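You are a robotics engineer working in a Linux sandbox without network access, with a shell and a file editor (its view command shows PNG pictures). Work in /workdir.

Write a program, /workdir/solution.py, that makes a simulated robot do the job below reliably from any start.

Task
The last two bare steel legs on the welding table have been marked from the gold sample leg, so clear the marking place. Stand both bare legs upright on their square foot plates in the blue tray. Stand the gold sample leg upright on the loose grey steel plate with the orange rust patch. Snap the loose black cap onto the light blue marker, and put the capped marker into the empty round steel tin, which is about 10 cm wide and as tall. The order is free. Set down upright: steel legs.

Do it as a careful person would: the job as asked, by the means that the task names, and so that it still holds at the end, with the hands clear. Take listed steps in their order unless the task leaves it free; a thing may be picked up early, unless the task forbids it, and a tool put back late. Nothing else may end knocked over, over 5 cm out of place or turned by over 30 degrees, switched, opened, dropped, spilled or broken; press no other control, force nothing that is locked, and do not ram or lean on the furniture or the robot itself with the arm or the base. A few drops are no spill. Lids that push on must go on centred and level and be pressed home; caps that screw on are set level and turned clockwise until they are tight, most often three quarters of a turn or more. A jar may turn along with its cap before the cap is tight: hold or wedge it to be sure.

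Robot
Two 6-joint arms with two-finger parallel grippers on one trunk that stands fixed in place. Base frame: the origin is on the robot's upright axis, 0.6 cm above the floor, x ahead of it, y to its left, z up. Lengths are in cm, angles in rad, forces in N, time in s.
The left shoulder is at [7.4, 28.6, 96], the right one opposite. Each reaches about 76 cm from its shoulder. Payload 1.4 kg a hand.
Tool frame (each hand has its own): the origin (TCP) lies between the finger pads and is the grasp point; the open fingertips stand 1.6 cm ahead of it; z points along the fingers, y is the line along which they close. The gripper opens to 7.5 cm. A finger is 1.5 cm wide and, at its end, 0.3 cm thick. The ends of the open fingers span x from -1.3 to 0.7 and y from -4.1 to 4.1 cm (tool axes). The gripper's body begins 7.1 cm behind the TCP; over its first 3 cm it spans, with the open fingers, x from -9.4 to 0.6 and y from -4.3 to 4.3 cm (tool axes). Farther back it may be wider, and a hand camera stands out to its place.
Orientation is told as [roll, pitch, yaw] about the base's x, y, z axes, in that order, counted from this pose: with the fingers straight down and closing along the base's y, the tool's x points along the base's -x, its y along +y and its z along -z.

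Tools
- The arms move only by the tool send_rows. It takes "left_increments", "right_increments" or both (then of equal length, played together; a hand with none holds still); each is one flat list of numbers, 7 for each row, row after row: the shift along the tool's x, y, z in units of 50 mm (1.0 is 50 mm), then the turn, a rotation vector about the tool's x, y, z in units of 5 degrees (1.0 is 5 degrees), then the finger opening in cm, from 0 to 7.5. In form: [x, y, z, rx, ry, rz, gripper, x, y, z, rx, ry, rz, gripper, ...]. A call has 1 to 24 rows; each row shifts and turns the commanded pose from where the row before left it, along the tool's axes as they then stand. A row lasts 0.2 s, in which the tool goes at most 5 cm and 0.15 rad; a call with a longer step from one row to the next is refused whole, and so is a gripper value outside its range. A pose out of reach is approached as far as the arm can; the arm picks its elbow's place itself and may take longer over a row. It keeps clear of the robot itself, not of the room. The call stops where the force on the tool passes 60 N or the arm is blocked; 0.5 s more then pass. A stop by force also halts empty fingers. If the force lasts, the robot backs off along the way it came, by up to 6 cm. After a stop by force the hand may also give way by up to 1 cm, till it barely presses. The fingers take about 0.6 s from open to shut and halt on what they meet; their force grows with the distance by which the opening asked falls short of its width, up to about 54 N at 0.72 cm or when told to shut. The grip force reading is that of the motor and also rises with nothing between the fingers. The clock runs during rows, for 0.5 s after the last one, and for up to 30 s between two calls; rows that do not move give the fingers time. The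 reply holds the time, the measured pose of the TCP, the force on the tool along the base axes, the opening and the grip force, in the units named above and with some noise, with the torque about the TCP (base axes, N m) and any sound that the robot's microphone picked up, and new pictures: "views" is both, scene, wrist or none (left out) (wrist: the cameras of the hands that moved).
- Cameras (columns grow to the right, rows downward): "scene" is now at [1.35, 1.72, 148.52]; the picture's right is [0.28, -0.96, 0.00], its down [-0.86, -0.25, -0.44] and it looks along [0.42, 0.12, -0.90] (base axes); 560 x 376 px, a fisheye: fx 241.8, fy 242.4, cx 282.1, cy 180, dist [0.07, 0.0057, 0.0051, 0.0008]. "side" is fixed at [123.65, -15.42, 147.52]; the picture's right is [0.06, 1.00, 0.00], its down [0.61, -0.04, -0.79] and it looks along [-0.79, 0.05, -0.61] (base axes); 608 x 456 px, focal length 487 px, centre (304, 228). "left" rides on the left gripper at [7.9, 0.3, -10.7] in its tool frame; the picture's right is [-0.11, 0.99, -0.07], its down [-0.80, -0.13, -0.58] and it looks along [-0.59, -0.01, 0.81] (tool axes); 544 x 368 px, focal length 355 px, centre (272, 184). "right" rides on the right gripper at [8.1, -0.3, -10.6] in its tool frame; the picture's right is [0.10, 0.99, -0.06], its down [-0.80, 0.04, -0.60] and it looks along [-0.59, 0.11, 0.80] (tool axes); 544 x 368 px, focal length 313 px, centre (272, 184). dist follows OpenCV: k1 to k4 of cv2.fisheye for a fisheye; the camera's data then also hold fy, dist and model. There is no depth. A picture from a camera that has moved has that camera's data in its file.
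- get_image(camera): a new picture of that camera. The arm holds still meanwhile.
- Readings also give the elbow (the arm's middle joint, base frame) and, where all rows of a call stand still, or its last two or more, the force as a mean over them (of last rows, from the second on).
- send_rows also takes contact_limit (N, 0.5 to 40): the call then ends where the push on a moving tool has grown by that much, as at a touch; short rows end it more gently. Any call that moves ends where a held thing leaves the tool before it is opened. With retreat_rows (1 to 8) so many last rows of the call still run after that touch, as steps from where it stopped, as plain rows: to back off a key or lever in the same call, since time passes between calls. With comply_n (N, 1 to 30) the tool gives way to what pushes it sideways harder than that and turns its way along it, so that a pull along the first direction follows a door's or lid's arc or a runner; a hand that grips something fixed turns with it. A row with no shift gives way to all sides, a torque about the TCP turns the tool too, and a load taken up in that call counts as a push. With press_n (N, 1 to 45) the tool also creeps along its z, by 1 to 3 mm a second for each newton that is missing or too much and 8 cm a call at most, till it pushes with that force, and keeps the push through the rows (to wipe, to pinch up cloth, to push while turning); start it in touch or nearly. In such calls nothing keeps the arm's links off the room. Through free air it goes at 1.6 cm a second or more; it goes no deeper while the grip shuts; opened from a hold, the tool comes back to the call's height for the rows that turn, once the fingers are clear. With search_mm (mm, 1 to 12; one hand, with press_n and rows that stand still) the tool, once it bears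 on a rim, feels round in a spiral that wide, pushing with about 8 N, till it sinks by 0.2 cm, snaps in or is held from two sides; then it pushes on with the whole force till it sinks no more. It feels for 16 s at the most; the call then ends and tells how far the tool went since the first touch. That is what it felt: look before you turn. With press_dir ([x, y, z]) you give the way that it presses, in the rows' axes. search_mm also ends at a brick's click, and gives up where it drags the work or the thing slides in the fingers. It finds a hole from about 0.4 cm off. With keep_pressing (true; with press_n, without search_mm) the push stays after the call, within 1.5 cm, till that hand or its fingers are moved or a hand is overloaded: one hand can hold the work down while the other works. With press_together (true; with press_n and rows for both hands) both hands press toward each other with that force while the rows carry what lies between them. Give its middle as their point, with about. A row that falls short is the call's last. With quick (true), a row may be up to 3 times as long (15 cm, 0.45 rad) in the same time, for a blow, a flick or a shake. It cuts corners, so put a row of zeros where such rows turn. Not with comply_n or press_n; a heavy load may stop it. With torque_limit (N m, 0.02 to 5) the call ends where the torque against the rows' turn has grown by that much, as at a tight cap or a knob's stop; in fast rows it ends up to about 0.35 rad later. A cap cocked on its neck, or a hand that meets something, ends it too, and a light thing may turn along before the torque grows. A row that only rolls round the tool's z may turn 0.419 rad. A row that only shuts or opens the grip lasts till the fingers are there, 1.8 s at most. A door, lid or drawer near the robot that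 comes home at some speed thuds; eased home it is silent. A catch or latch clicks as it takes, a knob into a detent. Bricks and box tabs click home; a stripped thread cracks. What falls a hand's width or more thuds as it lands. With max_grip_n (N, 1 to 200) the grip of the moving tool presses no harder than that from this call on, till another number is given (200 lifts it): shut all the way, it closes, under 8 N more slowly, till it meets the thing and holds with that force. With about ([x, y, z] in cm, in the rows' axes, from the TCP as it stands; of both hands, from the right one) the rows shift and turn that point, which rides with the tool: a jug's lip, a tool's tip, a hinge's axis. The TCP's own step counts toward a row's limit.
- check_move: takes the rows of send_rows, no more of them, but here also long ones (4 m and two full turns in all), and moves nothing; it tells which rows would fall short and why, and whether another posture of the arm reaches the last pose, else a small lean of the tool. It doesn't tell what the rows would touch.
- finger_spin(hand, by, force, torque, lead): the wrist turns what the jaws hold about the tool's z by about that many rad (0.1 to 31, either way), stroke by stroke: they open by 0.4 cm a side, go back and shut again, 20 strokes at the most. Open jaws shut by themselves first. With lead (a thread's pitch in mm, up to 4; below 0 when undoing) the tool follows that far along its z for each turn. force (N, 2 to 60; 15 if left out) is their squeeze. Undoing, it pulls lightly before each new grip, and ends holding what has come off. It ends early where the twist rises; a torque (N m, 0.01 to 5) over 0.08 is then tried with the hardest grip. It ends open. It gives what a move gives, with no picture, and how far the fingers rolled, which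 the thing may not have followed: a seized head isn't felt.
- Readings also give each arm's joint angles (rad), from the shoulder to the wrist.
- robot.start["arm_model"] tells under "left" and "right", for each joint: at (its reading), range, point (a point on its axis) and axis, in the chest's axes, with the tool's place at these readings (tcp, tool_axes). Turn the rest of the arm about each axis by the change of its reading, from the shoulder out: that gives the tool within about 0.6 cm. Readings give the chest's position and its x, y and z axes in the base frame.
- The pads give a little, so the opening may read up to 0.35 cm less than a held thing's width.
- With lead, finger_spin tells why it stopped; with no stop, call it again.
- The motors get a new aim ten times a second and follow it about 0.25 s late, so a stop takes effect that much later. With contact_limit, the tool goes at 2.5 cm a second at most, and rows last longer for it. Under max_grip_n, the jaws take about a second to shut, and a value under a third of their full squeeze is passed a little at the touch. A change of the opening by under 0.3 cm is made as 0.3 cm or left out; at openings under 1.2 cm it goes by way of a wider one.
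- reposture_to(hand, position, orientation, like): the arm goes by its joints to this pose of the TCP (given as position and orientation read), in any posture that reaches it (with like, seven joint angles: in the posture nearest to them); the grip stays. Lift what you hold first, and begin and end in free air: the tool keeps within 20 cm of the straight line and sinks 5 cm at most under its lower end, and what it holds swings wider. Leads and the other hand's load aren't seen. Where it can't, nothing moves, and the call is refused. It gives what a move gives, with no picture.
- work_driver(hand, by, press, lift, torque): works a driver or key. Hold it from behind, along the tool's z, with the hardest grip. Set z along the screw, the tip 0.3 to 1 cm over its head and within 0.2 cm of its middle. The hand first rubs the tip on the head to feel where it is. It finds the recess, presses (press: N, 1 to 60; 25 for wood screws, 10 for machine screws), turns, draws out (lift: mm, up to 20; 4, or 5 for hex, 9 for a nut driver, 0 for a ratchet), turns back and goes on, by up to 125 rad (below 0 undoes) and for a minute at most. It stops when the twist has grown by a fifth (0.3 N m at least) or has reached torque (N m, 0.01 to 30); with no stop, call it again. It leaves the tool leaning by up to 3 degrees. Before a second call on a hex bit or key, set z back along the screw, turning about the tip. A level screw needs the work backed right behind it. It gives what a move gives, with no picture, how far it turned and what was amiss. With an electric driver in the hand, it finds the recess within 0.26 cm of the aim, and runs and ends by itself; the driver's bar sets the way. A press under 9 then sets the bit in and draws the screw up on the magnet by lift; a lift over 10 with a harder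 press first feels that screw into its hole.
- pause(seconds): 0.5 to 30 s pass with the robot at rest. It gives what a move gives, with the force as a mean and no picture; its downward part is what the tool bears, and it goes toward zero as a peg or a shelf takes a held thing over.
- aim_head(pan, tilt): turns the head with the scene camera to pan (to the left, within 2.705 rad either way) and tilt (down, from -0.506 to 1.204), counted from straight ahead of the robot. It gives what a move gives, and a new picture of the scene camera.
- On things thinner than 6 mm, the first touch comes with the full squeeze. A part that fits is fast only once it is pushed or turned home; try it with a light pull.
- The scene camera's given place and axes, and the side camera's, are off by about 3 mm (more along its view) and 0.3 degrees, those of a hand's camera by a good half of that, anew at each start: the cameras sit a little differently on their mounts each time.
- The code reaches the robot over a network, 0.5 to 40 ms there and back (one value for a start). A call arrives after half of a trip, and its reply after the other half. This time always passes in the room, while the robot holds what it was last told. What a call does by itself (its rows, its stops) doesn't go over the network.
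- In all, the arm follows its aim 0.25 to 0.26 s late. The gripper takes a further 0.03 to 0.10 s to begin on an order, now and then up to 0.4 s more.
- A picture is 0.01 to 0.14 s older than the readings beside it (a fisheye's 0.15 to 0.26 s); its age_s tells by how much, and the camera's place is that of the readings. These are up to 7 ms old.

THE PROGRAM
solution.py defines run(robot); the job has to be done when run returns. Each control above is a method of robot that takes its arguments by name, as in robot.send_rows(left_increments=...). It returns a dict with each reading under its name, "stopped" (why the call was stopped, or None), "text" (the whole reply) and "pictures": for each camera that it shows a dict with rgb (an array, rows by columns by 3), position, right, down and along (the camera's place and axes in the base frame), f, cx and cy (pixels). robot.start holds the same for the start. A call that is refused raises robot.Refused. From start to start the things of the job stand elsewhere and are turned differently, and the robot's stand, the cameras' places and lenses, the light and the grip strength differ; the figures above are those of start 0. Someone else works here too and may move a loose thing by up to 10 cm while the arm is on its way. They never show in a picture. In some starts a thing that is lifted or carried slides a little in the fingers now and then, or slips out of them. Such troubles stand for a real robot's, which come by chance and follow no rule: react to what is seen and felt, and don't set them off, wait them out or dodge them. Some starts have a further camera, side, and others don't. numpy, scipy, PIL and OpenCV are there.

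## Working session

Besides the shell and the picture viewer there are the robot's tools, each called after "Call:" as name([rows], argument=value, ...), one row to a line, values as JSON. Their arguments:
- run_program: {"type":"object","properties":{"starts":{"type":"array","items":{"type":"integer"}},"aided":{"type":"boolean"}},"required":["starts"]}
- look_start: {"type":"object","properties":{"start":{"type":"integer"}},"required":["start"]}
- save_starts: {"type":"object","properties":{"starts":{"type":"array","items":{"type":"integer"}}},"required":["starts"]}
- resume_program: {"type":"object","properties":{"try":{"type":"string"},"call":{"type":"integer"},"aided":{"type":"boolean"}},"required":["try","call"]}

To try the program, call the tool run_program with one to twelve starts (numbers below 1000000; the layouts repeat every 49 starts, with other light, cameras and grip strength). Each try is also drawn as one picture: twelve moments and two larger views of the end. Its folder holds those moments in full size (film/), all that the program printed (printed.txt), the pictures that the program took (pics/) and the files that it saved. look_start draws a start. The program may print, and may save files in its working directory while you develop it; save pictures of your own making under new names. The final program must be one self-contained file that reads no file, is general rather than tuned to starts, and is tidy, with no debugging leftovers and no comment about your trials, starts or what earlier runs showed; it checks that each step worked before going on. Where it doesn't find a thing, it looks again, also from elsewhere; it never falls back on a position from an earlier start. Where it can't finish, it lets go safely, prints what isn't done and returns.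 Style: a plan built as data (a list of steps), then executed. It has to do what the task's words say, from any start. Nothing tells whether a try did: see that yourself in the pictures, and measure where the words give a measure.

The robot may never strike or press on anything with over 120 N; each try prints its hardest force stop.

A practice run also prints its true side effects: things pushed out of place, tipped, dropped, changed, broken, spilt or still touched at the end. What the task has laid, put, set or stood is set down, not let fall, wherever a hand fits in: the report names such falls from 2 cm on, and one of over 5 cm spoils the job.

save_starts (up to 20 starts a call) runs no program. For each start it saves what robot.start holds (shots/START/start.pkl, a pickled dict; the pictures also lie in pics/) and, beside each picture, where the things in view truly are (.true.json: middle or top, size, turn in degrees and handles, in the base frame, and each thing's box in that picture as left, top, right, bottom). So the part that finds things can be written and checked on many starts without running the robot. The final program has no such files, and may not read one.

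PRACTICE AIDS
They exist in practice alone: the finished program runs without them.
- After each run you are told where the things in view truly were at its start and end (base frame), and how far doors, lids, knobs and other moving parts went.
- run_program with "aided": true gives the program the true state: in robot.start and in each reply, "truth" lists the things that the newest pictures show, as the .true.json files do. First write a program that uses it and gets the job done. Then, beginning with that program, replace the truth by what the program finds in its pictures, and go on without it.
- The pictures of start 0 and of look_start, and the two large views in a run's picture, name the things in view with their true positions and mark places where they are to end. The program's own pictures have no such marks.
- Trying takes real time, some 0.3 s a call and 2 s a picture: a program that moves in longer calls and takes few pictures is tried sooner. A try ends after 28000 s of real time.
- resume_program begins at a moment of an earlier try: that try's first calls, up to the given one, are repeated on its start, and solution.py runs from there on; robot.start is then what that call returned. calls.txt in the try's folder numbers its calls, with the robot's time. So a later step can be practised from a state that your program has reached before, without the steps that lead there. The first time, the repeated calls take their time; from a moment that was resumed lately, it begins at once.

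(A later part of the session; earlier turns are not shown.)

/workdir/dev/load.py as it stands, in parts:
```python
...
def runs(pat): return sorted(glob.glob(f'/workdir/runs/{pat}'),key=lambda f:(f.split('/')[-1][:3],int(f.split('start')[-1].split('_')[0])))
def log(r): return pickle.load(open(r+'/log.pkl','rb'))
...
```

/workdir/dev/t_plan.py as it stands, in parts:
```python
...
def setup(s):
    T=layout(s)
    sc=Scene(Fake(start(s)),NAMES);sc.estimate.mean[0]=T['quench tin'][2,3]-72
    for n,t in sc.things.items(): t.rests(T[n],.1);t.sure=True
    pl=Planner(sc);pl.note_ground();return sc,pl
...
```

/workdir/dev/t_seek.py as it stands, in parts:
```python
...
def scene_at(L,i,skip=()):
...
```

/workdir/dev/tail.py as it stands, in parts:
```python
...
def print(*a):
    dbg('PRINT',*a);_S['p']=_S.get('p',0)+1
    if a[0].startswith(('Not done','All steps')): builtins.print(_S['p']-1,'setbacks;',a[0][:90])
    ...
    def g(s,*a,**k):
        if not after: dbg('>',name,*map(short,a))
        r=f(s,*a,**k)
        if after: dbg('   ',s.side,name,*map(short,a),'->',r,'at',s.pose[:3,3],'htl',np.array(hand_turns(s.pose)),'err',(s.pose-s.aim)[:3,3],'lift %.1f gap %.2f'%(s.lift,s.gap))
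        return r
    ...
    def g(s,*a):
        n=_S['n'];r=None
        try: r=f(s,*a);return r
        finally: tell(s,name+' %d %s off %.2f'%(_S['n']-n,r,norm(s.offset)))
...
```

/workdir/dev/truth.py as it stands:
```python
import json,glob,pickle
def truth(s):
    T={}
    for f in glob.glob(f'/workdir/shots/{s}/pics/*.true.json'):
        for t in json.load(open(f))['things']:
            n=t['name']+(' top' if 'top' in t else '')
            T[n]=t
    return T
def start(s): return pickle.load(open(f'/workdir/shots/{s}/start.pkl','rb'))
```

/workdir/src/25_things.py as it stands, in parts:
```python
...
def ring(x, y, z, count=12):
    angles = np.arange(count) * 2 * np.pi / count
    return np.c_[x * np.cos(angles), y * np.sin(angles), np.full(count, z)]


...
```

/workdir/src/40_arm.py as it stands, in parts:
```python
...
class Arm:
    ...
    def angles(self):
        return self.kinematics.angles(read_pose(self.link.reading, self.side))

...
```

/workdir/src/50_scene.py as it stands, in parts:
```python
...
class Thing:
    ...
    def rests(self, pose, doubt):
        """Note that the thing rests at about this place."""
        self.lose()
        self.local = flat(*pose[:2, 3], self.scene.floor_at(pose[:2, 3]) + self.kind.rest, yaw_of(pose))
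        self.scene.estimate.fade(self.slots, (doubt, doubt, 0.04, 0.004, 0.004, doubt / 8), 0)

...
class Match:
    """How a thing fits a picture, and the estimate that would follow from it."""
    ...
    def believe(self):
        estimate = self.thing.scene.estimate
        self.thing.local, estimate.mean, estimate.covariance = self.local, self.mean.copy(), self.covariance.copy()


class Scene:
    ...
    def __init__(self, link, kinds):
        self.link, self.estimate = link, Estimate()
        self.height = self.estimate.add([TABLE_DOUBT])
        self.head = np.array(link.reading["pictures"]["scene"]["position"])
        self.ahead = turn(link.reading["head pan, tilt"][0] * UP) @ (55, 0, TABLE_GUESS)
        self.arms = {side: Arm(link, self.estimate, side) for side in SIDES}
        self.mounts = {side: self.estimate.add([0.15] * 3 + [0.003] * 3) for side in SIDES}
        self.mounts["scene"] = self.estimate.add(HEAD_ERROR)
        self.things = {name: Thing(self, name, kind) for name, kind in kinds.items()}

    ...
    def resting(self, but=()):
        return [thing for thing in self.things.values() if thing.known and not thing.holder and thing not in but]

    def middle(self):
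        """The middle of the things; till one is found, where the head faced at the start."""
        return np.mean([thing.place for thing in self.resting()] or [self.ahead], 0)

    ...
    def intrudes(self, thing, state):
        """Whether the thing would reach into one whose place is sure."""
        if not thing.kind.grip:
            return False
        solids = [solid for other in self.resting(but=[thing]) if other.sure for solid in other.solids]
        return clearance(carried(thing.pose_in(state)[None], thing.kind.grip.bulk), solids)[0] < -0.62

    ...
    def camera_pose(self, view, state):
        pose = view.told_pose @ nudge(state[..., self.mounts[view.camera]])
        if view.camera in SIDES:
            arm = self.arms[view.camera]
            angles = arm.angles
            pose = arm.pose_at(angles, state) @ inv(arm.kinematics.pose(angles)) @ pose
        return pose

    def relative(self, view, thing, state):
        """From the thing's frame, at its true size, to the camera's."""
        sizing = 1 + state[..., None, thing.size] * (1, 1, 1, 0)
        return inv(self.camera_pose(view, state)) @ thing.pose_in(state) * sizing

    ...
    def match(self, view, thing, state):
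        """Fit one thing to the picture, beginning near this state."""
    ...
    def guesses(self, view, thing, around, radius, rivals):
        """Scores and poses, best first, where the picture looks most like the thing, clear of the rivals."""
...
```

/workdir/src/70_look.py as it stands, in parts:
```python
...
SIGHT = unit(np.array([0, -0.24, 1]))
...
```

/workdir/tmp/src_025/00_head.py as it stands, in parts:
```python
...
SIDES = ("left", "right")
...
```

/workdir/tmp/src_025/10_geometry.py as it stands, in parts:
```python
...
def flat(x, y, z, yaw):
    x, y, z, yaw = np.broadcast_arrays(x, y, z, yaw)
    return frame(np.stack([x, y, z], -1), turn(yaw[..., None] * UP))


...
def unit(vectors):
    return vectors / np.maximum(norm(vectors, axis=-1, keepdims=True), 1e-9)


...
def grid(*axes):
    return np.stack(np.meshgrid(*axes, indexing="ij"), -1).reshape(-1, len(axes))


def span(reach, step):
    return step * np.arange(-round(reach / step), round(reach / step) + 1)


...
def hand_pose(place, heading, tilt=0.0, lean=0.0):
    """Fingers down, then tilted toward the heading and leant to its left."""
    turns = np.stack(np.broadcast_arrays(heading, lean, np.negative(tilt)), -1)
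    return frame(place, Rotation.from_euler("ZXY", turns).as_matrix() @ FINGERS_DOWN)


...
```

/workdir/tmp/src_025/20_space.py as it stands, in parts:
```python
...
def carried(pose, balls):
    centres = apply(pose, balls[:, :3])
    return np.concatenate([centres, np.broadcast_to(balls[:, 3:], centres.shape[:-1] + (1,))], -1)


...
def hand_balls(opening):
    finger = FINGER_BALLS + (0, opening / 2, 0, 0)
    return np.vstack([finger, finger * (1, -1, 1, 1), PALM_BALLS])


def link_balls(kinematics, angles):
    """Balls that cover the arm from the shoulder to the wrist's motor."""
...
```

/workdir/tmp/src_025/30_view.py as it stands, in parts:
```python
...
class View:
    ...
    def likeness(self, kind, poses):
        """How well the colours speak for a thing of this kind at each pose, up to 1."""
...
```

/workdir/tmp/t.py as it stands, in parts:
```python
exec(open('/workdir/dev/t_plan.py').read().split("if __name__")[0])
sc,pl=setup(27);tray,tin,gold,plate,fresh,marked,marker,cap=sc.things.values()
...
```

```bash
cd /workdir && cat src/75_joint.py src/80_job.py; cat build.sh; cat dev/tail.py; cat dev/o.sh dev/c.sh dev/sub.py
```

```text
# ---------------------------------------------------------------- putting the cap on

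TIP_AT_MOUTH = MARKER_HALF + CAP_HALF
SHOWINGS = [(2.5, 5, -4.5), (2.5, -5, -4.5), (2.5, 0, 0), (1.5, 0, 0)]  # the marker's tip, from the cap's mouth


class Joint:
    """Marker and cap, each in one hand and facing each other."""

    def __init__(self, scene, marker, cap):
        self.scene, self.marker, self.cap, self.arm = scene, marker, cap, marker.holder

    @property
    def distance(self):
        return dot(self.cap.place - self.marker.place, self.marker.pose[:3, 0])

    @property
    def offset(self):
        """How far the marker's nose lies beside the cap's axis."""
        return apply(inv(self.cap.pose) @ self.marker.pose, [(SHOULDER + 1, 0, 0)])[0] * (0, 1, 1)

    @property
    def snapped(self):
        """Whether the cap has been heard to snap on, and not to pop off since."""
        sounds = self.scene.link.sounds
        return sounds.rfind("snap") > sounds.rfind("pop")

    def lined_up(self, tip):
        """The pose of the marker's hand that sets it parallel to the cap, with its tip here from the mouth."""
        marker, cap = self.marker.pose, self.cap.pose
        rotation = turn(np.cross(cap[:3, 0], marker[:3, 0])) @ marker[:3, :3]
        return frame(apply(cap, [np.add(tip, (TIP_AT_MOUTH, 0, 0))])[0], rotation) @ inv(marker) @ self.arm.pose

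    def line_up(self):
        """Show the marker to the cameras on both sides of the cap and before it."""
        for tip in SHOWINGS:
            self.arm.move(self.lined_up(tip), 0.6)
            self.arm.settle(0.2)
            seen = False
            for camera in ("scene", self.cap.holder.side):
                view = self.scene.view(camera, [self.marker, self.cap])
                self.scene.check(view)
                seen |= self.scene.check(view, [self.marker, self.cap])[self.marker].good
        if not seen:
            raise Setback("the marker isn't seen before the cap")

    def enter(self, aside):
        """Push the nose lightly into the cap, this far off its middle; tells whether it went in.
        Where it catches on the rim, the push is eased and the nose wagged."""
        for distance in (1.6, 1.0, 0.5):
            self.arm.move(self.lined_up(aside + (distance, 0, 0)), 0.3)
            self.arm.settle(0.15 * distance, [0.4] * 4)
        home, axes = self.lined_up(aside + (SEATED - TIP_AT_MOUTH - 1.3, 0, 0)), self.cap.pose[:3, :3]
        self.arm.move(home, 0.3)
        phase = np.linspace(0, 2 * np.pi, 21)
        for angle in 1.2 * np.arange(8):
            if self.distance < SEATED + 0.8:
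                break
            ease = np.minimum(4 * np.sin(phase / 2), 1) * (self.distance - SEATED + 0.7)
            swing = np.outer(np.sin(phase), (np.cos(angle), np.sin(angle))) * (0.9 + 0.04 * angle)
            self.arm.follow(shifted(home, np.c_[ease, swing] @ axes.T))
        return -0.6 < self.distance - SEATED < 0.8 and norm(self.offset) < 0.7

    def insert(self):
        """Where the nose slips past the cap, it is aimed more to the other side."""
        aside = np.zeros(3)
        for _ in range(4):
            if self.enter(aside):
                return
            aside = 0.6 * aside - 0.22 * unit(self.offset)
        raise Setback("the marker's nose didn't find into the cap")

    def squeeze(self, force, rocking=0.0):
        """Have both hands push toward each other with this force, while the marker rocks round the joint."""
        count, other = int(abs(force - self.arm.lift) + 300 * rocking) + 3, self.cap.holder
        forces, phase = np.linspace((self.arm.lift, 0), (force, np.pi), count).T
        tilts = rocking * np.sin(phase)[:, None] * np.c_[0 * phase, np.cos(3 * phase + force), np.sin(3 * phase + force)]
        pivot = self.marker.local @ flat(SHOULDER + 1, 0, 0, 0)
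        rocked = self.arm.angles_for(self.arm.aim @ pivot @ frame(np.zeros(3), turn(tilts)) @ inv(pivot))
        self.scene.link.drive({self.arm: self.arm.commands(rocked, forces),
                               other: other.commands([other.goal] * count, forces)})
        self.arm.lift = other.lift = force

    def press(self):
        """Press till the cap snaps on, and try it with a light pull."""
        hardest = HARDEST_PRESS
        for thing in (self.marker, self.cap):
            arm = thing.holder
            arm.goal, arm.lift_point, arm.lift_way = arm.angles, thing.local[:3, 3], thing.pose[:3, 0]
            hardest = min(hardest, MOST_GIVE / abs(arm.give(arm.goal)).max())
        for force in np.minimum(np.arange(2.5, hardest + 7.5, 2.5), hardest):
            self.squeeze(force, 0.04 * (force > 14))
            if self.snapped or self.distance < SEATED - 0.8 - 0.05 * force:
                break
        self.squeeze(0)
        before = self.distance
        self.squeeze(-2)
        holds = self.distance < before + 0.7
        self.squeeze(0)
        if not (holds and self.snapped):
            raise Setback("the cap didn't snap on")

    def make(self):
        self.line_up()
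        self.scene.link.sounds = ""
        drawn_back = self.lined_up((3, 0, 0))
        try:
            self.insert()
            self.press()
        except Setback:
            self.unload()
            self.arm.move(drawn_back, 0.5)
            raise
        self.unload()

    def unload(self):
        for thing in (self.marker, self.cap):
            thing.holder.unload()


# ---------------------------------------------------------------- the job

THINGS = {"blue tray": TRAY, "marker": MARKER, "gold leg": GOLD_LEG, "first bare leg": BARE_LEG,
          "second bare leg": BARE_LEG, "tin": TIN, "cap": CAP, "rusty plate": PLATE}
TRIES, ROUNDS = 5, 4


class Job(Worker):
    def __init__(self, robot):
        super().__init__(robot, THINGS)
        self.tray, self.marker, self.gold, *self.bare, self.tin, self.cap, self.plate = self.scene.things.values()

    def surveyed(self):
        return self.planner.ground is not None

    def within(self, leg, support):
        """Whether the leg is thought to stand on the support."""
        if not (leg.known and support.known) or leg.holder:
            return False
        corners = apply(inv(support.pose) @ leg.pose, FOOT_CORNERS)
        return bool((abs(corners[:, :2]) < ((15.8, 12.8) if support is self.tray else (9.2, 7.2))).all())

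    def stands_on(self, leg, support):
        """Whether a close look shows the leg upright on the support."""
        if self.within(leg, support):
            for thing in (support, leg) if support is self.tray else (leg, support):
                self.locate(thing)
        return self.within(leg, support)

    def stand(self, leg, support):
        def goals():
            if support is self.plate:
                return self.planner.on_plate(leg, support)
            other, = (other for other in self.bare if other is not leg)
            if not other.known or self.within(other, support):
                return self.planner.in_tray(leg, support)
            return self.planner.sharing_tray(leg, support, other)

        self.bring(leg, goals, support)

    def capped(self):
        return self.marker.kind is CAPPED_MARKER

    def cap_marker(self):
        """Join marker and cap between the two hands; the hand that gets to the tin better keeps them."""
        marker, cap, planner = self.marker, self.cap, self.planner
        self.fetch([marker, cap], lambda: planner.capping(marker, cap))
        self.park()
        with_marker, with_cap = planner.meeting(marker, cap)
        self.travel(cap.holder, with_cap)
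        self.travel(marker.holder, shifted(with_marker, -6 * (with_marker @ marker.local)[:3, 0]))
        Joint(self.scene, marker, cap).make()
        grasps = {marker.holder: inv(marker.local), cap.holder: CAP_ON_MARKER @ inv(cap.local)}
        cap.lose()
        marker.kind = CAPPED_MARKER
        goals = planner.in_tin(self.tin)
        keeper, other = sorted(grasps, key=lambda arm: planner.strain(arm, marker, grasps[arm][None], goals).min())
        marker.held_by(keeper, grasps[keeper])
        other.fingers(5)
        other.move(other.aim @ DRAWN_OFF)

    def in_tin(self):
        """Whether the capped marker, being nowhere else, shows in the tin."""
        if not self.capped() or self.marker.known:
            return False
        self.locate(self.tin)
        shunned = []
        for _ in range(3):
            view = self.scene.view(self.look_at(self.tin.place, shunned).side)
            self.scene.check(view)
            if view.light_blue_in(self.scene.relative(view, self.tin, self.scene.estimate.mean)) > 1.1:
                return True
            shunned.append(view.told_pose[:3, 3])
        return False

    def stow_marker(self):
        self.bring(self.marker, lambda: self.planner.in_tin(self.tin), self.tin)
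        self.marker.lose()


@dataclass
class Step:
    name: str
    do: object
    done: object
    arguments: tuple = ()
    needs: object = None


def plan(job):
    first, second = job.bare
    return [Step("stand the first bare leg in the tray", job.stand, job.stands_on, (first, job.tray)),
            Step("stand the second bare leg in the tray", job.stand, job.stands_on, (second, job.tray)),
            Step("snap the cap onto the marker", job.cap_marker, job.capped),
            Step("put the capped marker into the tin", job.stow_marker, job.in_tin, needs=job.capped),
            Step("stand the gold leg on the rusty plate", job.stand, job.stands_on, (job.gold, job.plate))]


def work_at(job, step):
    """Try a step till it is seen to be done; tells how many tries that took, or None."""
    if step.needs and not step.needs():
        return None
    for tries in range(TRIES + 1):
        try:
            job.recover()
            if step.done(*step.arguments):
                return tries
            if tries == TRIES - 2:
                job.recalibrate()
            if tries < TRIES:
                step.do(*step.arguments)
        except Setback as setback:
            print(f"{step.name}: {setback}")
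    return None


def run(robot):
    """Go through the plan till one whole round finds nothing left to do."""
    job = Job(robot)
    steps = plan(job)
    tries = [None] * len(steps)
    if work_at(job, Step("find the things", job.survey, job.surveyed)):
        for _ in range(ROUNDS):
            tries = [work_at(job, step) for step in steps]
            if set(tries) == {0}:
                break
    job.withdraw()
    undone = [step.name for step, count in zip(steps, tries) if count is None]
    print("Not done: " + "; ".join(undone) if undone else "All steps are done.")
#!/bin/sh
cd /workdir; cat src/*.py > solution.py; [ "$1" = final ] || cat dev/tail.py $@ >> solution.py; python3 -m py_compile solution.py


# ================================================================ development only
import builtins,pickle,time,traceback
np.set_printoptions(precision=2,suppress=True,linewidth=200)
_f=open('out.txt','w');_T={};_L=[];_S={'n':0,'t':0,'v':0}
def dbg(*a): builtins.print('[%d %.0f]'%(_S['n'],_S['t']),*a,file=_f,flush=True)
def print(*a):
    dbg('PRINT',*a);_S['p']=_S.get('p',0)+1
    if a[0].startswith(('Not done','All steps')): builtins.print(_S['p']-1,'setbacks;',a[0][:90])
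_call=Link.call
def call(s,name,**k):
    if _S['n']>850: raise RuntimeError('too many calls')
    r=_call(s,name,**k);_S['n']+=1;_S['t']=s.reading['time']
    for t in r.get('truth') or []:
        if 'centre' in t or 'top' in t: _T[t['name']]={'tilt':0,'centre':t.get('top'),**t,'n':_S['n']}
    _L.append((name,k,r))
    if r.get('heard'): dbg('HEARD',r['heard'],_S.get('F'))
    if r.get('stopped'): dbg('STOP',r['stopped'])
    if 'out of reach' in r['text']: dbg('SHORT',[l for l in r['text'].split('\n') if 'out of reach' in l][0][-120:])
    return r
Link.call=call
def terr(t):
    N={'blue tray':['blue steel tray'],'gold leg':['gold sample leg'],'tin':['quench tin'],'cap':['marker cap']}.get(t.name,['fresh steel leg','marked steel leg'] if 'bare' in t.name else [t.name])
    C=[_T[n] for n in N if n in _T]
    if not C or not t.known: return ''
    c=min(C,key=lambda c:norm(t.place[:2]-c['centre'][:2]));y=np.radians(c['yaw'])+('marker' in c['name'])*np.pi/2
    return ' e%.1f/%d'%(norm(t.place[:2]-c['centre'][:2]),np.degrees(wrap(yaw_of(t.pose)-y,t.kind.period if t.name!='cap' else 2*np.pi)))+('t%d'%c['tilt'] if c['tilt'] not in(0,90) else '')
def sn(t): return t.name.split()[0 if 'leg' in t.name else -1]
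_view=Scene.view
def view(s,camera,*a):
    v=_view(s,camera,*a);v.rgb=s.link.reading['pictures'][camera]['rgb'];v.n=_S['n'];_S['view']=v;return v
Scene.view=view
def draw(s,v,M,tag):
    dbg(tag,v.camera,'z%.1f'%s.table,' | '.join('%s %d%% %.2f%s%s'%(sn(t),100*m.shown,m.merit,'' if m.good else '!!',terr(t)) for t,m in M.items() if m.shown))
    im=np.ascontiguousarray(np.asarray(v.rgb,np.uint8)[...,::-1]);im[v.free<.5]=im[v.free<.5]*.8+np.float32([25,0,25])
    for t in s.things.values():
        if not t.known: continue
        col=(255,255,0) if t not in M else (0,255,0) if M[t].good else (0,0,255)
        for q in v.pixels(apply(s.relative(v,t,s.estimate.mean),s.edges(v,t,s.estimate.mean)[0])):
            q=q*.5+q.mean(0)*.5
            if abs(q).max()<2000: cv2.line(im,*[tuple(x) for x in np.round(q*16).astype(int)],col,1,cv2.LINE_AA,4)
    cv2.imwrite('v%03d_%s.jpg'%(v.n,v.camera),im)
_check=Scene.check
def check(s,v,*a):
    M=_check(s,v,*a);draw(s,v,M,'check');v.M=M;return M
Scene.check=check
_seek=Scene.seek
def seek(s,v,t,around,radius,match=None):
    p=t.pose if t.known else None;m=_seek(s,v,t,around,radius,match)
    if m is not match and m.good: dbg('  seek moved',t.name,'by',np.array(apart(p,t.pose)) if p is not None else '','to',t.place);draw(s,v,{**getattr(v,'M',{}),t:m},'  seek')
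    return m
Scene.seek=seek
def short(x): return x.name if isinstance(x,Thing) else x.side if isinstance(x,Arm) else str(x) if isinstance(x,(int,float,np.integer,bool)) else ''
def traced(cls,name,after=False):
    f=getattr(cls,name)
    def g(s,*a,**k):
        if not after: dbg('>',name,*map(short,a))
        r=f(s,*a,**k)
        if after: dbg('   ',s.side,name,*map(short,a),'->',r,'at',s.pose[:3,3],'htl',np.array(hand_turns(s.pose)),'err',(s.pose-s.aim)[:3,3],'lift %.1f gap %.2f'%(s.lift,s.gap))
        return r
    setattr(cls,name,g)
for n in ('take','put','locate','calibrate'): traced(Worker,n)
for n in ('stand','cap_marker','stow_marker'): traced(Job,n)
for n in ('touch','fingers','weigh','settle'): traced(Arm,n,True)
def tell(J,tag,pic=True):
    if not _T: return dbg('    est',tag,'%.2f'%J.distance)
    if pic: J.scene.link.call('get_image',camera='scene')
    a,b=_T['marker'],_T['marker cap'];R=J.cap.pose[:3,:3];t=np.subtract(a['centre'],b['centre'])@R;e=(J.marker.place-J.cap.place)@R
    dbg('    TRUE',tag,t,'est-true',e-t,'' if a['n']==b['n']==_S['n'] else 'STALE')
def told(name):
    f=getattr(Joint,name)
    def g(s,*a):
        n=_S['n'];r=None
        try: r=f(s,*a);return r
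        finally: tell(s,name+' %d %s off %.2f'%(_S['n']-n,r,norm(s.offset)))
    setattr(Joint,name,g)
for n in ('enter','press'): told(n)
_sq=Joint.squeeze
def sq(s,f,*a): _S['F']=f;_sq(s,f,*a);dbg('      squeeze',f,'%.2f'%s.distance,*[(1000*(x.angles-x.goal)).round() for x in (s.arm,s.cap.holder)])
Joint.squeeze=sq
_carry=Worker.carry
def carry(s,arm,poses):
    E=[]
    def follow(p,lift=None): Arm.follow(arm,p,lift);E.append('%.1f/%.1f'%(arm.held.place[2]-s.scene.table,norm(arm.error)))
    arm.follow=follow
    try: return _carry(s,arm,poses)
    finally: del arm.follow;dbg('    carry',*E)
Worker.carry=carry
_lb=View.light_blue_in
def lb(s,p): r=_lb(s,p);dbg('    blue %.2f'%r);return r
View.light_blue_in=lb
_wd=Thing.weigh_direction
def wd(s,e): _wd(s,e);dbg('    taper %.1f'%e,terr(s))
Thing.weigh_direction=wd
_run=run
def run(robot):
    t0=time.process_time();_L.append(('start',{},robot.start))
    try: _run(robot)
    except Exception: dbg(traceback.format_exc());raise
    finally: pickle.dump(_L,open('log.pkl','wb'));dbg('cpu %.0f'%(time.process_time()-t0))
def quick(robot):
    _L.append(('start',{},robot.start))
    job=Job(robot)
    for t in robot.start.get('truth') or []:
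        if 'centre' in t: _T[t['name']]=t
    job.park();job.link.call("aim_head", pan=0.0, tilt=0.95);job.link.call("get_image",camera="scene")
    N={'blue tray':'blue steel tray','gold leg':'gold sample leg','tin':'quench tin','cap':'marker cap','first bare leg':'fresh steel leg','second bare leg':'marked steel leg'}
    sc=job.scene
    for n,t in sc.things.items():
        c=_T[N.get(n,n)];t.rests(flat(*c['centre'],np.radians(c['yaw'])+('marker' in c['name'])*np.pi/2),.3);t.sure=True
    z=_T['marker']['centre'][2]-.65
    sc.estimate.impose(lambda s:s[...,sc.height]+72-z,.2);sc.check(sc.view('scene'));job.planner.note_ground()
    return job
def experiment(f):
    global _run
    _run=lambda robot:f(quick(robot))
#!/bin/sh
# o.sh run from to [width]
awk -v a=$2 -v b=$3 '{n=substr($1,2)+0; if(n>=a&&n<=b)print}' /workdir/runs/$1/out.txt | grep -v "${SKIP:-settle}" | cut -c1-${4:-170}
for d in /workdir/runs/$1_start*; do echo == ${d##*_}; grep "TRUE\|PRINT\|HEARD\|STOP\|SHORT\|blue \|Error" $d/out.txt | grep -v ": dry\|check\|seek\|locate\|> " | sed 's/  */ /g; s/snap the cap onto the marker//; s/put the capped marker into the tin/STOW/; s/TRUE //; s/ [0-9]*\]/]/; s/est-true/e/; s/stand the //' | cut -c1-120; done
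def sub(f,a,b):
    f='/workdir/'+f;s=open(f).read();assert s.count(a)==1,(f,a,s.count(a));open(f,'w').write(s.replace(a,b))
def method(f,name,new):
    """replace a def (any indent) by new text"""
    import re
    f='/workdir/'+f;L=open(f).read().split('\n')
    idx=[i for i,l in enumerate(L) if re.match(r'\s*(def|class) %s\b'%name,l)];assert len(idx)==1,(name,idx)
    i=idx[0];ind=len(L[i])-len(L[i].lstrip());j=i+1
    while j<len(L) and (not L[j].strip() or len(L[j])-len(L[j].lstrip())>ind): j+=1
    while not L[j-1].strip(): j-=1
    if not new.strip(): j+=1
    open(f,'w').write('\n'.join(L[:i]+(new.strip('\n').split('\n') if new.strip() else [])+L[j:]))
```

```bash
cd /workdir && ls runs | tail -15; ls runs/026_start272 | head -20; sh dev/o.sh 026_start272 0 70 200; cat dev/viz.py
```

```text
025_start267
025_start272
025_start273
025_start286
025_start288
026_start256
026_start268
026_start269
026_start271
026_start272
026_start274
026_start275
026_start276
026_start277
026_start286
calls.txt
film
film.png
log.pkl
out.txt
pics
printed.txt
solution.py
v005_scene.jpg
v006_scene.jpg
v011_left.jpg
v013_left.jpg
v018_right.jpg
v021_right.jpg
v023_right.jpg
v025_right.jpg
v027_right.jpg
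v030_right.jpg
v035_right.jpg
v038_right.jpg
[5 16] check scene z72.0 
[6 16] check scene z71.2 marker 86% 0.49 e24.9/-88 | first 100% 0.58 e0.9/1 | second 87% 0.27!! e31.1/-85 | tin 100% 0.58 e0.5/0 | cap 100% 0.64 e0.9/-176 | plate 66% 0.40!! e53.7/13
[6 16] > calibrate left
[11 46] check left z71.4 first 65% 0.24!! e0.8/1 | tin 27% 0.24!! e0.4/0 | plate 100% 0.44 e53.8/10
[13 48] check left z73.1 tin 76% 0.52 e0.4/1 | cap 100% 0.58 e0.8/-177 | plate 66% 0.38!! e53.7/13
[13 48] > calibrate right
[18 70] check right z73.1 first 44% 0.20!! e0.6/1 | tin 62% 0.34!! e0.4/1
[21 78] check right z73.1 cap 62% 0.45 e0.6/-177
[23 83] check right z73.1 marker 52% 0.42!! e24.5/-88
[25 86] check right z73.0 cap 100% 0.57 e0.6/-177
[25 86] > locate marker
[27 92] check right z73.0 marker 100% 0.34!! e24.4/-88
[30 99] check right z73.0 marker 100% 0.36!! e24.4/-88 | plate 37% 0.24!! e53.7/13
[35 111] check right z73.0 marker 100% 0.33!! e24.4/-87
[38 119] check right z73.0 marker 100% 0.39!! e24.4/-87 | plate 41% 0.20!! e53.7/13
[40 124] check right z73.1 marker 100% 0.48 e22.1/-88 | first 14% 0.43 e0.2/0 | plate 41% 0.24!! e53.7/13
[40 124] > locate first bare leg
[43 134] check right z73.0 first 100% 0.57 e0.4/0 | tin 18% 0.39!! e0.2/1
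[43 134] > locate tin
[45 139] check right z73.0 tin 100% 0.54 e0.3/0
[45 139] > locate cap
[48 146] check right z73.0 cap 100% 0.57 e0.4/-179
[48 146]     taper -1.3  e0.4/0
[48 146] > locate rusty plate
[51 156] check right z73.0 plate 100% 0.40!! e53.7/13
[53 160] check right z73.0 plate 100% 0.42!! e53.7/13
[55 167] check right z73.0 first 71% 0.51 e0.4/1 | plate 100% 0.31!! e53.7/13
[60 180] check right z73.0 plate 95% 0.37!! e52.8/5
[62 184] check right z73.1 plate 100% 0.43 e53.0/0
[64 190] check right z73.1 first 16% 0.49 e0.3/1 | plate 100% 0.28!! e53.0/0
[67 200] check right z73.1 
[69 205] check right z73.1 
  File "solution.py", line 2224, in run
    try: _run(robot)
         ~~~~^^^^^^^
  File "solution.py", line 2120, in run
    tries = [work_at(job, step) for step in steps]
             ~~~~~~~^^^^^^^^^^^
  File "solution.py", line 2107, in work_at
    step.do(*step.arguments)
    ~~~~~~~^^^^^^^^^^^^^^^^^
  File "solution.py", line 2184, in g
    r=f(s,*a,**k)
  File "solution.py", line 2048, in cap_marker
    Joint(self.scene, marker, cap).make()
    ~~~~~~~~~~~~~~~~~~~~~~~~~~~~~~~~~~~^^
  File "solution.py", line 1980, in make
    self.line_up()
    ~~~~~~~~~~~~^^
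  File "solution.py", line 1914, in line_up
    ~~~~~~~~~~~~~~~^^^^^
  File "solution.py", line 2184, in g
    r=f(s,*a,**k)
    self.send([jog, jog, self.goal])
    ~~~~~~~~~^^^^^^^^^^^^^^^^^^^^^^^
  File "solution.py", line 927, in send
    self.link.drive({self: np.vstack([straight(a, b, 4.4) for a, b in zip(stations, stations[1:])])})
    ~~~~~~~~~~~~~~~^^^^^^^^^^^^^^^^^^^^^^^^^^^^^^^^^^^^^^^^^^^^^^^^^^^^^^^^^^^^^^^^^^^^^^^^^^^^^^^^^^
  File "solution.py", line 830, in drive
    reply = self.call("send_rows", **{arm.side + "_increments": arm.rows(poses[first:first + 24])
                                      for arm, poses in ways.items()})
  File "solution.py", line 2138, in call
    if _S['n']>850: raise RuntimeError('too many calls')
                    ^^^^^^^^^^^^^^^^^^^^^^^^^^^^^^^^^^^^
RuntimeError: too many calls

import cv2,numpy as np,glob,sys
def montage(ims,cols,out,scale=1,labels=None):
    h=max(i.shape[0] for i in ims);w=max(i.shape[1] for i in ims)
    rows=(len(ims)+cols-1)//cols
    M=np.zeros((rows*h,cols*w,3),np.uint8)
    for k,i in enumerate(ims):
        if i.ndim==2: i=cv2.cvtColor(i,cv2.COLOR_GRAY2BGR)
        y,x=k//cols*h,k%cols*w
        M[y:y+i.shape[0],x:x+i.shape[1]]=i
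    if scale!=1: M=cv2.resize(M,None,fx=scale,fy=scale,interpolation=cv2.INTER_AREA if scale<1 else cv2.INTER_CUBIC)
    if labels:
        for k,l in enumerate(labels):
            p=(int(k%cols*w*scale)+3,int(k//cols*h*scale)+13)
            cv2.putText(M,str(l),p,0,.45,(0,0,0),3);cv2.putText(M,str(l),p,0,.45,(0,255,255),1)
    cv2.imwrite(out,M,[cv2.IMWRITE_JPEG_QUALITY,93])
if __name__=='__main__':
    fs=sys.argv[3:]
    montage([cv2.imread(f) for f in fs],int(sys.argv[1]),'/workdir/tmp/m.jpg',float(sys.argv[2]),[f.split('/')[-1][:-4] for f in fs])
```

```bash
cd /workdir && ls runs/026_start272/pics | head; python3 dev/viz.py 2 1.3 runs/026_start272/pics/000_scene.png runs/026_start272/v006_scene.jpg
```

```text
000_left.json
000_left.png
000_right.json
000_right.png
000_scene.json
000_scene.png
000_side.json
000_side.png
007_scene.json
007_scene.png
```

View /workdir/tmp/m.jpg

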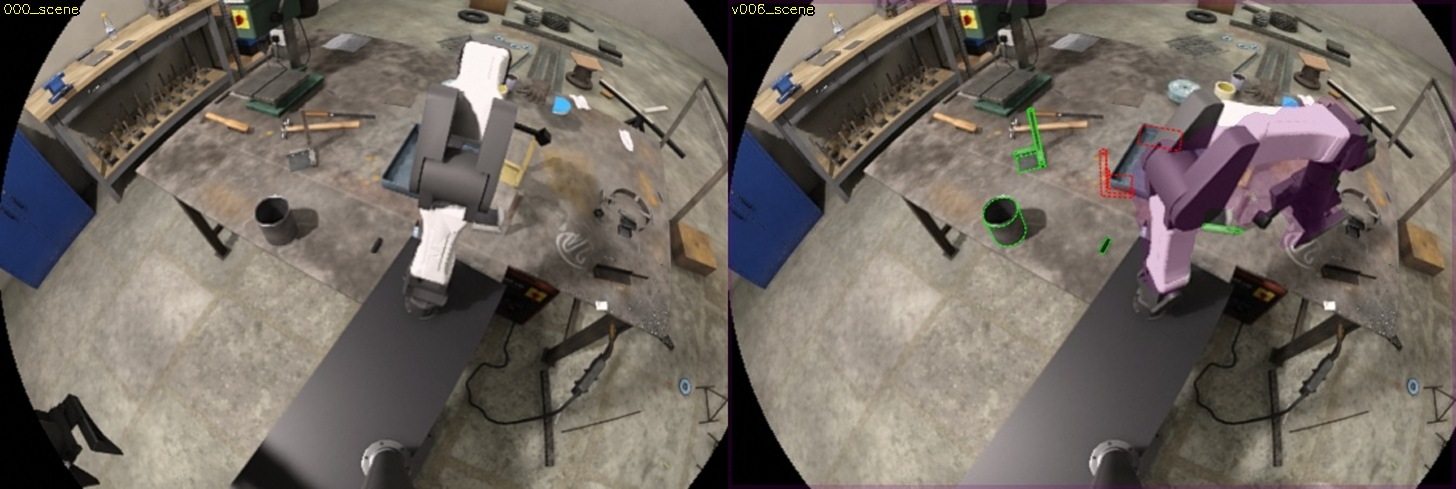

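```bash
cd /workdir && cat dev/t_seek.py; sed -n 1,40p dev/t_plan.py; ls shots | tr '\n' ' '
```

```text
exec(open('/workdir/dev/load.py').read())
def scene_at(L,i,skip=()):
    T={}
    for n,k,x in L[:i+1]:
        for t in x.get('truth') or []:
            if t['name'] in NAMES: T[t['name']]=tpose(t)
    F=Fake(L[0][2]);sc=Scene(F,NAMES);sc.face=lambda p:None
    z=T['quench tin'][2,3];sc.estimate.impose(lambda s:s[...,sc.height]+72-z,.3)
    for n,k,x in L[:i+1]: F.reading.update(x)
    for n,t in sc.things.items():
        if n in T and n not in skip: t.rests(T[n],.4);t.sure=True
    v=sc.view(L[i][1]['camera']);sc.check(v);return sc,v,T
if __name__=='__main__':
    L=log('runs/'+sys.argv[1]);name=sys.argv[2];ims=[]
    for i in map(int,sys.argv[3:]):
        sc,v,T=scene_at(L,i,[name]);t=sc.things[name];o=[]
        for s,p in sc.guesses(v,t,T[name][:3,3]+(8,0,0),22,[])[:3]+[(9,T[name])]:
            t.rests(p,1.0);m=sc.match(v,t,sc.estimate.mean)
            o.append('s%.2f e%.1f/%d -> %d%% %.2f like %.2f'%(s,*perr(p,T[name],t.kind),100*m.shown,m.merit,v.likeness(t.kind,sc.relative(v,t,m.mean))))
        print(i,' | '.join(o));m.believe();ims.append(overlay(sc,v,L[i][2]['pictures'][v.camera]['rgb'],[t]))
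    montage(ims,3,'tmp/m.jpg',.8)
exec(open('/workdir/dev/load.py').read())
from multiprocessing import Pool
def layout(s):
    f='/workdir/tmp/lay%d.pkl'%s
    if os.path.exists(f): return pickle.load(open(f,'rb'))
    T={t['name']:tpose(t) for t in truth(s).values() if t['name'] in NAMES}
    for r in runs('0*'):
        if int(r.split('start')[-1].split('_')[0])%49==s and os.path.exists(r+'/log.pkl') and len(T)<8:
            for n,k,x in log(r):
                for t in x.get('truth') or []:
                    if t['name'] in NAMES: T.setdefault(t['name'],tpose(t))
    pickle.dump(T,open(f,'wb'));return T
def setup(s):
    T=layout(s)
    sc=Scene(Fake(start(s)),NAMES);sc.estimate.mean[0]=T['quench tin'][2,3]-72
    for n,t in sc.things.items(): t.rests(T[n],.1);t.sure=True
    pl=Planner(sc);pl.note_ground();return sc,pl
def one(s):
    sc,pl=setup(s);o='%2d'%s;t0=time.time()
    tray,tin,gold,plate,fresh,marked,marker,cap=sc.things.values()
    def do(c,G):
        k=pl.strain(c.arm,c.thing,c.grasp[None],G)[0];i,=cheapest(k,'place');c.thing.rests(G.poses[i],.1);return k[i]
    def move(t,G):
        o=''
        for i in range(3):
            c=pl.choose(t,pl.leaving(t,G).min(-1,initial=np.inf))
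            if c.cost==np.inf: return o+' FAIL'
            o+=' %s%.1f'%(c.arm.side[0],c.cost);do(c,c.stop or G)
            if not c.stop: return o
        return o+' LOOP'
    def pair():
        o=''
        for i in range(5):
            W=[list(map(pl.choose,(marker,cap),t)) for t in pl.capping(marker,cap)]
            w=min(W,key=lambda w:sum(c.cost for c in w))
            if sum(c.cost for c in w)==np.inf: return o+' FAIL %s'%np.array([c.cost for w in W for c in w])
            R=[c for c in w if c.stop]
            if not R: break
            do(R[0],R[0].stop);o+=' %s:%s%.1f'%(R[0].thing.name[-3:],R[0].arm.side[0],R[0].cost)
        for c in w: c.thing.held_by(c.arm,c.grasp);o+=' %s%.1f t%.1f'%(c.arm.side[0],c.cost,hand_turns(c.grasp)[1])
0 1 10 11 12 13 14 15 16 17 18 19 2 20 21 22 23 24 25 26 27 28 29 3 30 31 32 33 34 35 36 37 38 39 4 40 41 42 43 44 45 46 47 48 49 5 50 6 7 8 9 98 
```

```bash
cd /workdir && export OPENBLAS_NUM_THREADS=1 && cat dev/load.py && cat > dev/t_park.py <<'E'
exec(open('/workdir/dev/t_plan.py').read().split("def one")[0])
def hidden(sc,arm,pose,pts):
    B=np.vstack([link_balls(arm.kinematics,arm.kinematics.angles(pose)),carried(pose,hand_balls(7.5))])
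    rays=unit(pts-sc.head);d=B[:,:3]-sc.head
    return (norm(np.cross(rays[:,None],d),axis=-1)<B[:,3]).any(1)
for s in map(int,sys.argv[1:]):
    sc,pl=setup(s)
    pts=np.vstack([t.place+ring(4,4,0,6) for t in sc.things.values()])
    field=sc.ahead+grid(span(30,5),span(30,5),[0]);field=field[norm(field-sc.ahead,axis=1)<31]
    print(s,'pan %.2f'%start(s)['head pan, tilt'][0],'ahead',sc.ahead[:2].round(),'middle',sc.middle()[:2].round())
    for arm in pl.arms:
        o=''
        for reach,az in ((26,2.2),(26,2.5),(40,2.5),(26,0),(26,-.6),(26,-1),(36,-.6),(36,-1)):
            pose=flat(*arm.kinematics.base,np.sign(arm.kinematics.base[1])*az)@hand_pose((reach,0,5),0,.25)
            o+=' | %d,%.1f: %2d %2d'%(reach,az,100*hidden(sc,arm,pose,pts).mean(),100*hidden(sc,arm,pose,field).mean())
        print('  ',arm.side[0],o)
E
python3 dev/t_park.py 0 3 11 27 41 43 20 28 5 9
```

```text
import glob,sys,pickle,time,json,os
sys.path.insert(0,'/workdir/dev')
for _f in sorted(glob.glob('/workdir/src/*.py')): exec(compile(open(_f).read(),_f,'exec'))
from viz import montage
from truth import truth,start
np.set_printoptions(precision=2,suppress=True,linewidth=200)
def jac(K,a):
    M=K.pose(a);o=[]
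    for i in range(6):
        b=a.copy();b[i]+=1e-4;N=K.pose(b)
        o.append(np.r_[(N-M)[:3,3]/100,turn_vector(N[:3,:3]@M[:3,:3].T)]/1e-4)
    return np.array(o).T
def runs(pat): return sorted(glob.glob(f'/workdir/runs/{pat}'),key=lambda f:(f.split('/')[-1][:3],int(f.split('start')[-1].split('_')[0])))
def log(r): return pickle.load(open(r+'/log.pkl','rb'))
def bgr(x): return np.ascontiguousarray(np.clip(x,0,255).astype(np.uint8)[...,::-1])
NAMES={'blue steel tray':TRAY,'quench tin':TIN,'gold sample leg':GOLD_LEG,'rusty plate':PLATE,'fresh steel leg':BARE_LEG,'marked steel leg':BARE_LEG,'marker':MARKER,'marker cap':CAP}
def tpose(t):
    n=t['name'];y=np.radians(t['yaw'])
    if 'top' in t: return flat(*np.subtract(t['top'],[0,0,.27]),y)
    if 'marker' in n: return flat(*t['centre'],y+np.pi/2)
    return flat(*np.subtract(t['centre'],[0,0,t['size'][2]/2]),y)
class Fake:
    def __init__(s,st): s.reading=dict(st)
    def call(s,n,**k): return s.reading
def perr(A,B,kind): return norm((A-B)[:2,3]),abs(np.degrees(wrap(yaw_of(A)-yaw_of(B),kind.period)))*(kind.period>1)
def overlay(sc,v,rgb,things,S=1,cols=None):
    im=bgr(rgb);im[v.free<.5]=im[v.free<.5]//2+np.uint8([40,0,40]);im=cv2.resize(im,None,fx=S,fy=S,interpolation=cv2.INTER_CUBIC)
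    for t in things:
        e=sc.edges(v,t,sc.estimate.mean)[0]
        for q in v.pixels(apply(sc.relative(v,t,sc.estimate.mean),e)):
            q=q*.7+q.mean(0)*.3
            if abs(q).max()<2000: cv2.line(im,*[tuple(x) for x in np.round(((q+.5)*S-.5)*16).astype(int)],cols[t] if cols else (0,255,0),1,cv2.LINE_AA,4)
    return im
0 pan 0.28 ahead [53. 15.] middle [50. -9.]
   l  | 26,2.2:  0  0 | 26,2.5:  0  0 | 40,2.5:  0  0 | 26,0.0:  0  2 | 26,-0.6: 12 29 | 26,-1.0: 33 69 | 36,-0.6:  2 39 | 36,-1.0: 50 84
   r  | 26,2.2:  0  0 | 26,2.5:  0  0 | 40,2.5:  0  0 | 26,0.0:  0  0 | 26,-0.6: 31  0 | 26,-1.0: 60 16 | 36,-0.6:  6  5 | 36,-1.0: 54 40
3 pan 0.24 ahead [53. 13.] middle [51. -3.]
   l  | 26,2.2:  0  0 | 26,2.5:  0  0 | 40,2.5:  0  0 | 26,0.0:  0  1 | 26,-0.6: 10 26 | 26,-1.0: 39 64 | 36,-0.6: 16 35 | 36,-1.0: 33 80
   r  | 26,2.2:  0  0 | 26,2.5:  0  0 | 40,2.5:  0  0 | 26,0.0:  0  0 | 26,-0.6: 25  2 | 26,-1.0: 43 21 | 36,-0.6: 22  6 | 36,-1.0: 62 47
11 pan -0.34 ahead [ 52. -18.] middle [ 37. -42.]
   l  | 26,2.2:  0  0 | 26,2.5:  0  0 | 40,2.5:  0  0 | 26,0.0:  0  0 | 26,-0.6:  0  0 | 26,-1.0:  0 12 | 36,-0.6:  0  3 | 36,-1.0: 14 37
   r  | 26,2.2: 25  0 | 26,2.5: 25  0 | 40,2.5:  0  0 | 26,0.0: 39  4 | 26,-0.6: 62 39 | 26,-1.0: 81 71 | 36,-0.6: 64 47 | 36,-1.0: 89 81
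27 pan -0.67 ahead [ 43. -34.] middle [ 25. -58.]
   l  | 26,2.2:  0  0 | 26,2.5:  0  0 | 40,2.5:  0  0 | 26,0.0:  0  0 | 26,-0.6:  0  0 | 26,-1.0:  0  0 | 36,-0.6:  0  0 | 36,-1.0:  0  4
   r  | 26,2.2: 56  1 | 26,2.5: 56  1 | 40,2.5: 25  0 | 26,0.0: 64 20 | 26,-0.6: 81 60 | 26,-1.0: 81 84 | 36,-0.6: 64 62 | 36,-1.0: 60 89
41 pan -0.41 ahead [ 50. -22.] middle [ 41. -31.]
   l  | 26,2.2:  0  0 | 26,2.5:  0  0 | 40,2.5:  0  0 | 26,0.0:  0  0 | 26,-0.6:  0  0 | 26,-1.0:  0  6 | 36,-0.6:  0  0 | 36,-1.0: 22 29
   r  | 26,2.2:  4  0 | 26,2.5:  4  0 | 40,2.5:  0  0 | 26,0.0: 20  3 | 26,-0.6: 27 40 | 26,-1.0: 75 83 | 36,-0.6: 52 46 | 36,-1.0: 77 83
43 pan -0.25 ahead [ 53. -14.] middle [ 43. -33.]
   l  | 26,2.2:  0  0 | 26,2.5:  0  0 | 40,2.5:  0  0 | 26,0.0:  0  0 | 26,-0.6:  0  1 | 26,-1.0:  0 16 | 36,-0.6:  4  6 | 36,-1.0: 25 47
   r  | 26,2.2:  0  0 | 26,2.5:  0  0 | 40,2.5:  0  0 | 26,0.0: 29  2 | 26,-0.6: 45 32 | 26,-1.0: 66 60 | 36,-0.6: 50 41 | 36,-1.0: 70 84
20 pan 0.23 ahead [54. 12.] middle [49. -2.]
   l  | 26,2.2:  0  0 | 26,2.5:  0  0 | 40,2.5:  0  0 | 26,0.0:  4  2 | 26,-0.6: 14 30 | 26,-1.0: 41 56 | 36,-0.6: 25 36 | 36,-1.0: 56 80
   r  | 26,2.2:  0  0 | 26,2.5:  0  0 | 40,2.5:  0  0 | 26,0.0:  0  0 | 26,-0.6: 20  2 | 26,-1.0: 35 18 | 36,-0.6: 12  7 | 36,-1.0: 56 48
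28 pan 0.23 ahead [54. 12.] middle [52. -2.]
   l  | 26,2.2:  0  0 | 26,2.5:  0  0 | 40,2.5:  0  0 | 26,0.0:  0  1 | 26,-0.6:  8 30 | 26,-1.0: 35 61 | 36,-0.6: 20 36 | 36,-1.0: 58 84
   r  | 26,2.2:  0  0 | 26,2.5:  0  0 | 40,2.5:  0  0 | 26,0.0:  0  0 | 26,-0.6: 20  2 | 26,-1.0: 33 20 | 36,-0.6: 18  8 | 36,-1.0: 75 50
5 pan -0.04 ahead [55. -2.] middle [50. -5.]
   l  | 26,2.2:  0  0 | 26,2.5:  0  0 | 40,2.5:  0  0 | 26,0.0:  0  0 | 26,-0.6: 12 11 | 26,-1.0: 39 37 | 36,-0.6:  8 17 | 36,-1.0: 56 66
   r  | 26,2.2:  0  0 | 26,2.5:  0  0 | 40,2.5:  0  0 | 26,0.0:  0  0 | 26,-0.6: 20 17 | 26,-1.0: 37 45 | 36,-0.6: 14 22 | 36,-1.0: 58 73
9 pan 0.43 ahead [50. 23.] middle [51.  7.]
   l  | 26,2.2:  0  0 | 26,2.5:  0  0 | 40,2.5:  0  0 | 26,0.0: 10  8 | 26,-0.6: 25 52 | 26,-1.0: 41 71 | 36,-0.6: 27 57 | 36,-1.0: 85 76
   r  | 26,2.2:  0  0 | 26,2.5:  0  0 | 40,2.5:  0  0 | 26,0.0:  0  0 | 26,-0.6:  0  0 | 26,-1.0: 22  3 | 36,-0.6: 20  0 | 36,-1.0: 56 27
```

```bash
cd /workdir && export OPENBLAS_NUM_THREADS=1 && cat > dev/t_false.py <<'E'
exec(open('/workdir/dev/t_seek.py').read().split("if __name__")[0])
from multiprocessing import Pool
def one(r):
    L=log(r);out=[];rng=np.random.default_rng(1)
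    I=[i for i,(n,k,x) in enumerate(L) if n=='get_image' and k['camera'] in SIDES and 20<i<(200 if '272' in r else 75)]
    for i in rng.permutation(I)[:(24 if '272' in r else 5)]:
        try: sc,v,T=scene_at(L,i)
        except Exception as e: continue
        cam=sc.camera_pose(v,sc.estimate.mean);ray=cam[:3,:3]@SIGHT;c=cam[:3,3]+ray*(sc.table-cam[2,3])/ray[2]
        for name,t in sc.things.items():
            if name=='marked steel leg' or not t.known: continue
            keep=Match(t,t.local,sc.estimate.mean.copy(),sc.estimate.covariance.copy())
            m=sc.match(v,t,sc.estimate.mean)
            if m.shown>.65 and norm(t.place-c)<14: out.append((name,1,m.merit,float(v.likeness(t.kind,sc.relative(v,t,m.mean))),m.shown,r[-12:],i,0))
            twins=[o.pose for o in sc.resting() if o.kind.outline is t.kind.outline]
            for s,p in [g for g in sc.guesses(v,t,c,20,[]) if all(norm((g[1]-q)[:3,3])>9 for q in twins)][:2]:
                t.rests(p,1.0);m=sc.match(v,t,sc.estimate.mean)
                if m.shown>.65: out.append((name,0,m.merit,float(v.likeness(t.kind,sc.relative(v,t,m.mean))),m.shown,r[-12:],i,sc.intrudes(t,m.mean)))
            keep.believe();t.sure=True
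    return out
if __name__=='__main__':
    R=runs('026*')+runs('025*')+runs('024*')
    with Pool(2) as P: O=sum(P.map(one,R,1),[])
    pickle.dump(O,open('tmp/false.pkl','wb'))
E
time timeout 560 python3 dev/t_false.py; cat > dev/t_false2.py <<'E'
import pickle,numpy as np
np.set_printoptions(precision=2,suppress=True,linewidth=200)
O=pickle.load(open('/workdir/tmp/false.pkl','rb'))
for n in sorted({o[0] for o in O}):
    T=np.array([o[2:4] for o in O if o[0]==n and o[1]]);F=sorted([o for o in O if o[0]==n and not o[1]],key=lambda o:-o[2])
    print(n,len(T),len(F),'true merit',np.quantile(T[:,0],[0,.05,.2,.5]),'like',np.quantile(T[:,1],[0,.05,.2,.5]))
    print('    false',' '.join('%.2f/%.2f%s'%(o[2],o[3],'i'*int(o[7])) for o in F[:12]))
E
python3 dev/t_false2.py
```

```text
blue steel tray 23 123 true merit [0.53 0.54 0.56 0.58] like [0.85 1.   1.   1.  ]
    false 0.43/1.00 0.41/0.30 0.41/1.00 0.41/0.92 0.41/1.00 0.40/1.00 0.39/1.00 0.39/0.95 0.39/0.95 0.38/0.95 0.37/1.00 0.37/1.00
fresh steel leg 19 206 true merit [0.46 0.53 0.56 0.6 ] like [-0.34 -0.3   0.74  0.9 ]
    false 0.51/0.36 0.50/1.00i 0.49/1.00i 0.48/-0.19i 0.48/0.53i 0.46/0.74 0.46/0.56i 0.46/0.65 0.45/0.52 0.43/0.31 0.43/-0.12i 0.43/1.00i
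gold sample leg 9 128 true merit [0.56 0.57 0.59 0.61] like [0.75 0.76 0.8  1.  ]
    false 0.56/0.21 0.49/-0.12 0.49/0.01 0.48/0.16 0.47/-0.03 0.47/-0.00 0.46/-0.01 0.45/-0.20 0.45/0.27 0.44/0.28 0.44/-0.09 0.42/0.22
marker 17 100 true merit [0.56 0.6  0.61 0.63] like [0.47 0.47 0.72 0.94]
    false 0.49/0.15 0.47/0.06 0.47/-0.00 0.47/0.12 0.46/0.15 0.46/-0.39 0.46/0.18 0.45/0.19 0.44/-0.48i 0.44/0.15 0.43/0.22 0.43/0.25
marker cap 26 140 true merit [0.49 0.5  0.54 0.56] like [-0.33 -0.16  0.01  0.75]
    false 0.47/0.88i 0.46/-0.20 0.46/0.02 0.46/-0.39 0.45/0.38 0.45/0.30 0.45/-0.50i 0.45/0.27i 0.44/0.02 0.44/0.85i 0.44/0.11 0.44/0.34
quench tin 10 105 true merit [0.52 0.52 0.53 0.56] like [0.   0.05 0.19 0.44]
    false 0.51/-0.50 0.43/0.83 0.39/0.96 0.39/1.00 0.38/-0.50 0.37/0.08 0.37/0.28 0.37/-0.48 0.37/0.05 0.37/0.47 0.36/0.17 0.36/0.83
rusty plate 16 131 true merit [0.48 0.48 0.52 0.61] like [0.26 0.29 0.41 0.68]
    false 0.48/0.15 0.48/0.08 0.47/0.07 0.47/-0.05 0.45/0.01 0.43/0.13 0.42/-0.23 0.42/0.18 0.40/-0.04 0.38/-0.03 0.38/-0.15 0.37/-0.37
real	8m36.790s
user	16m47.696s
sys	0m3.939s
```

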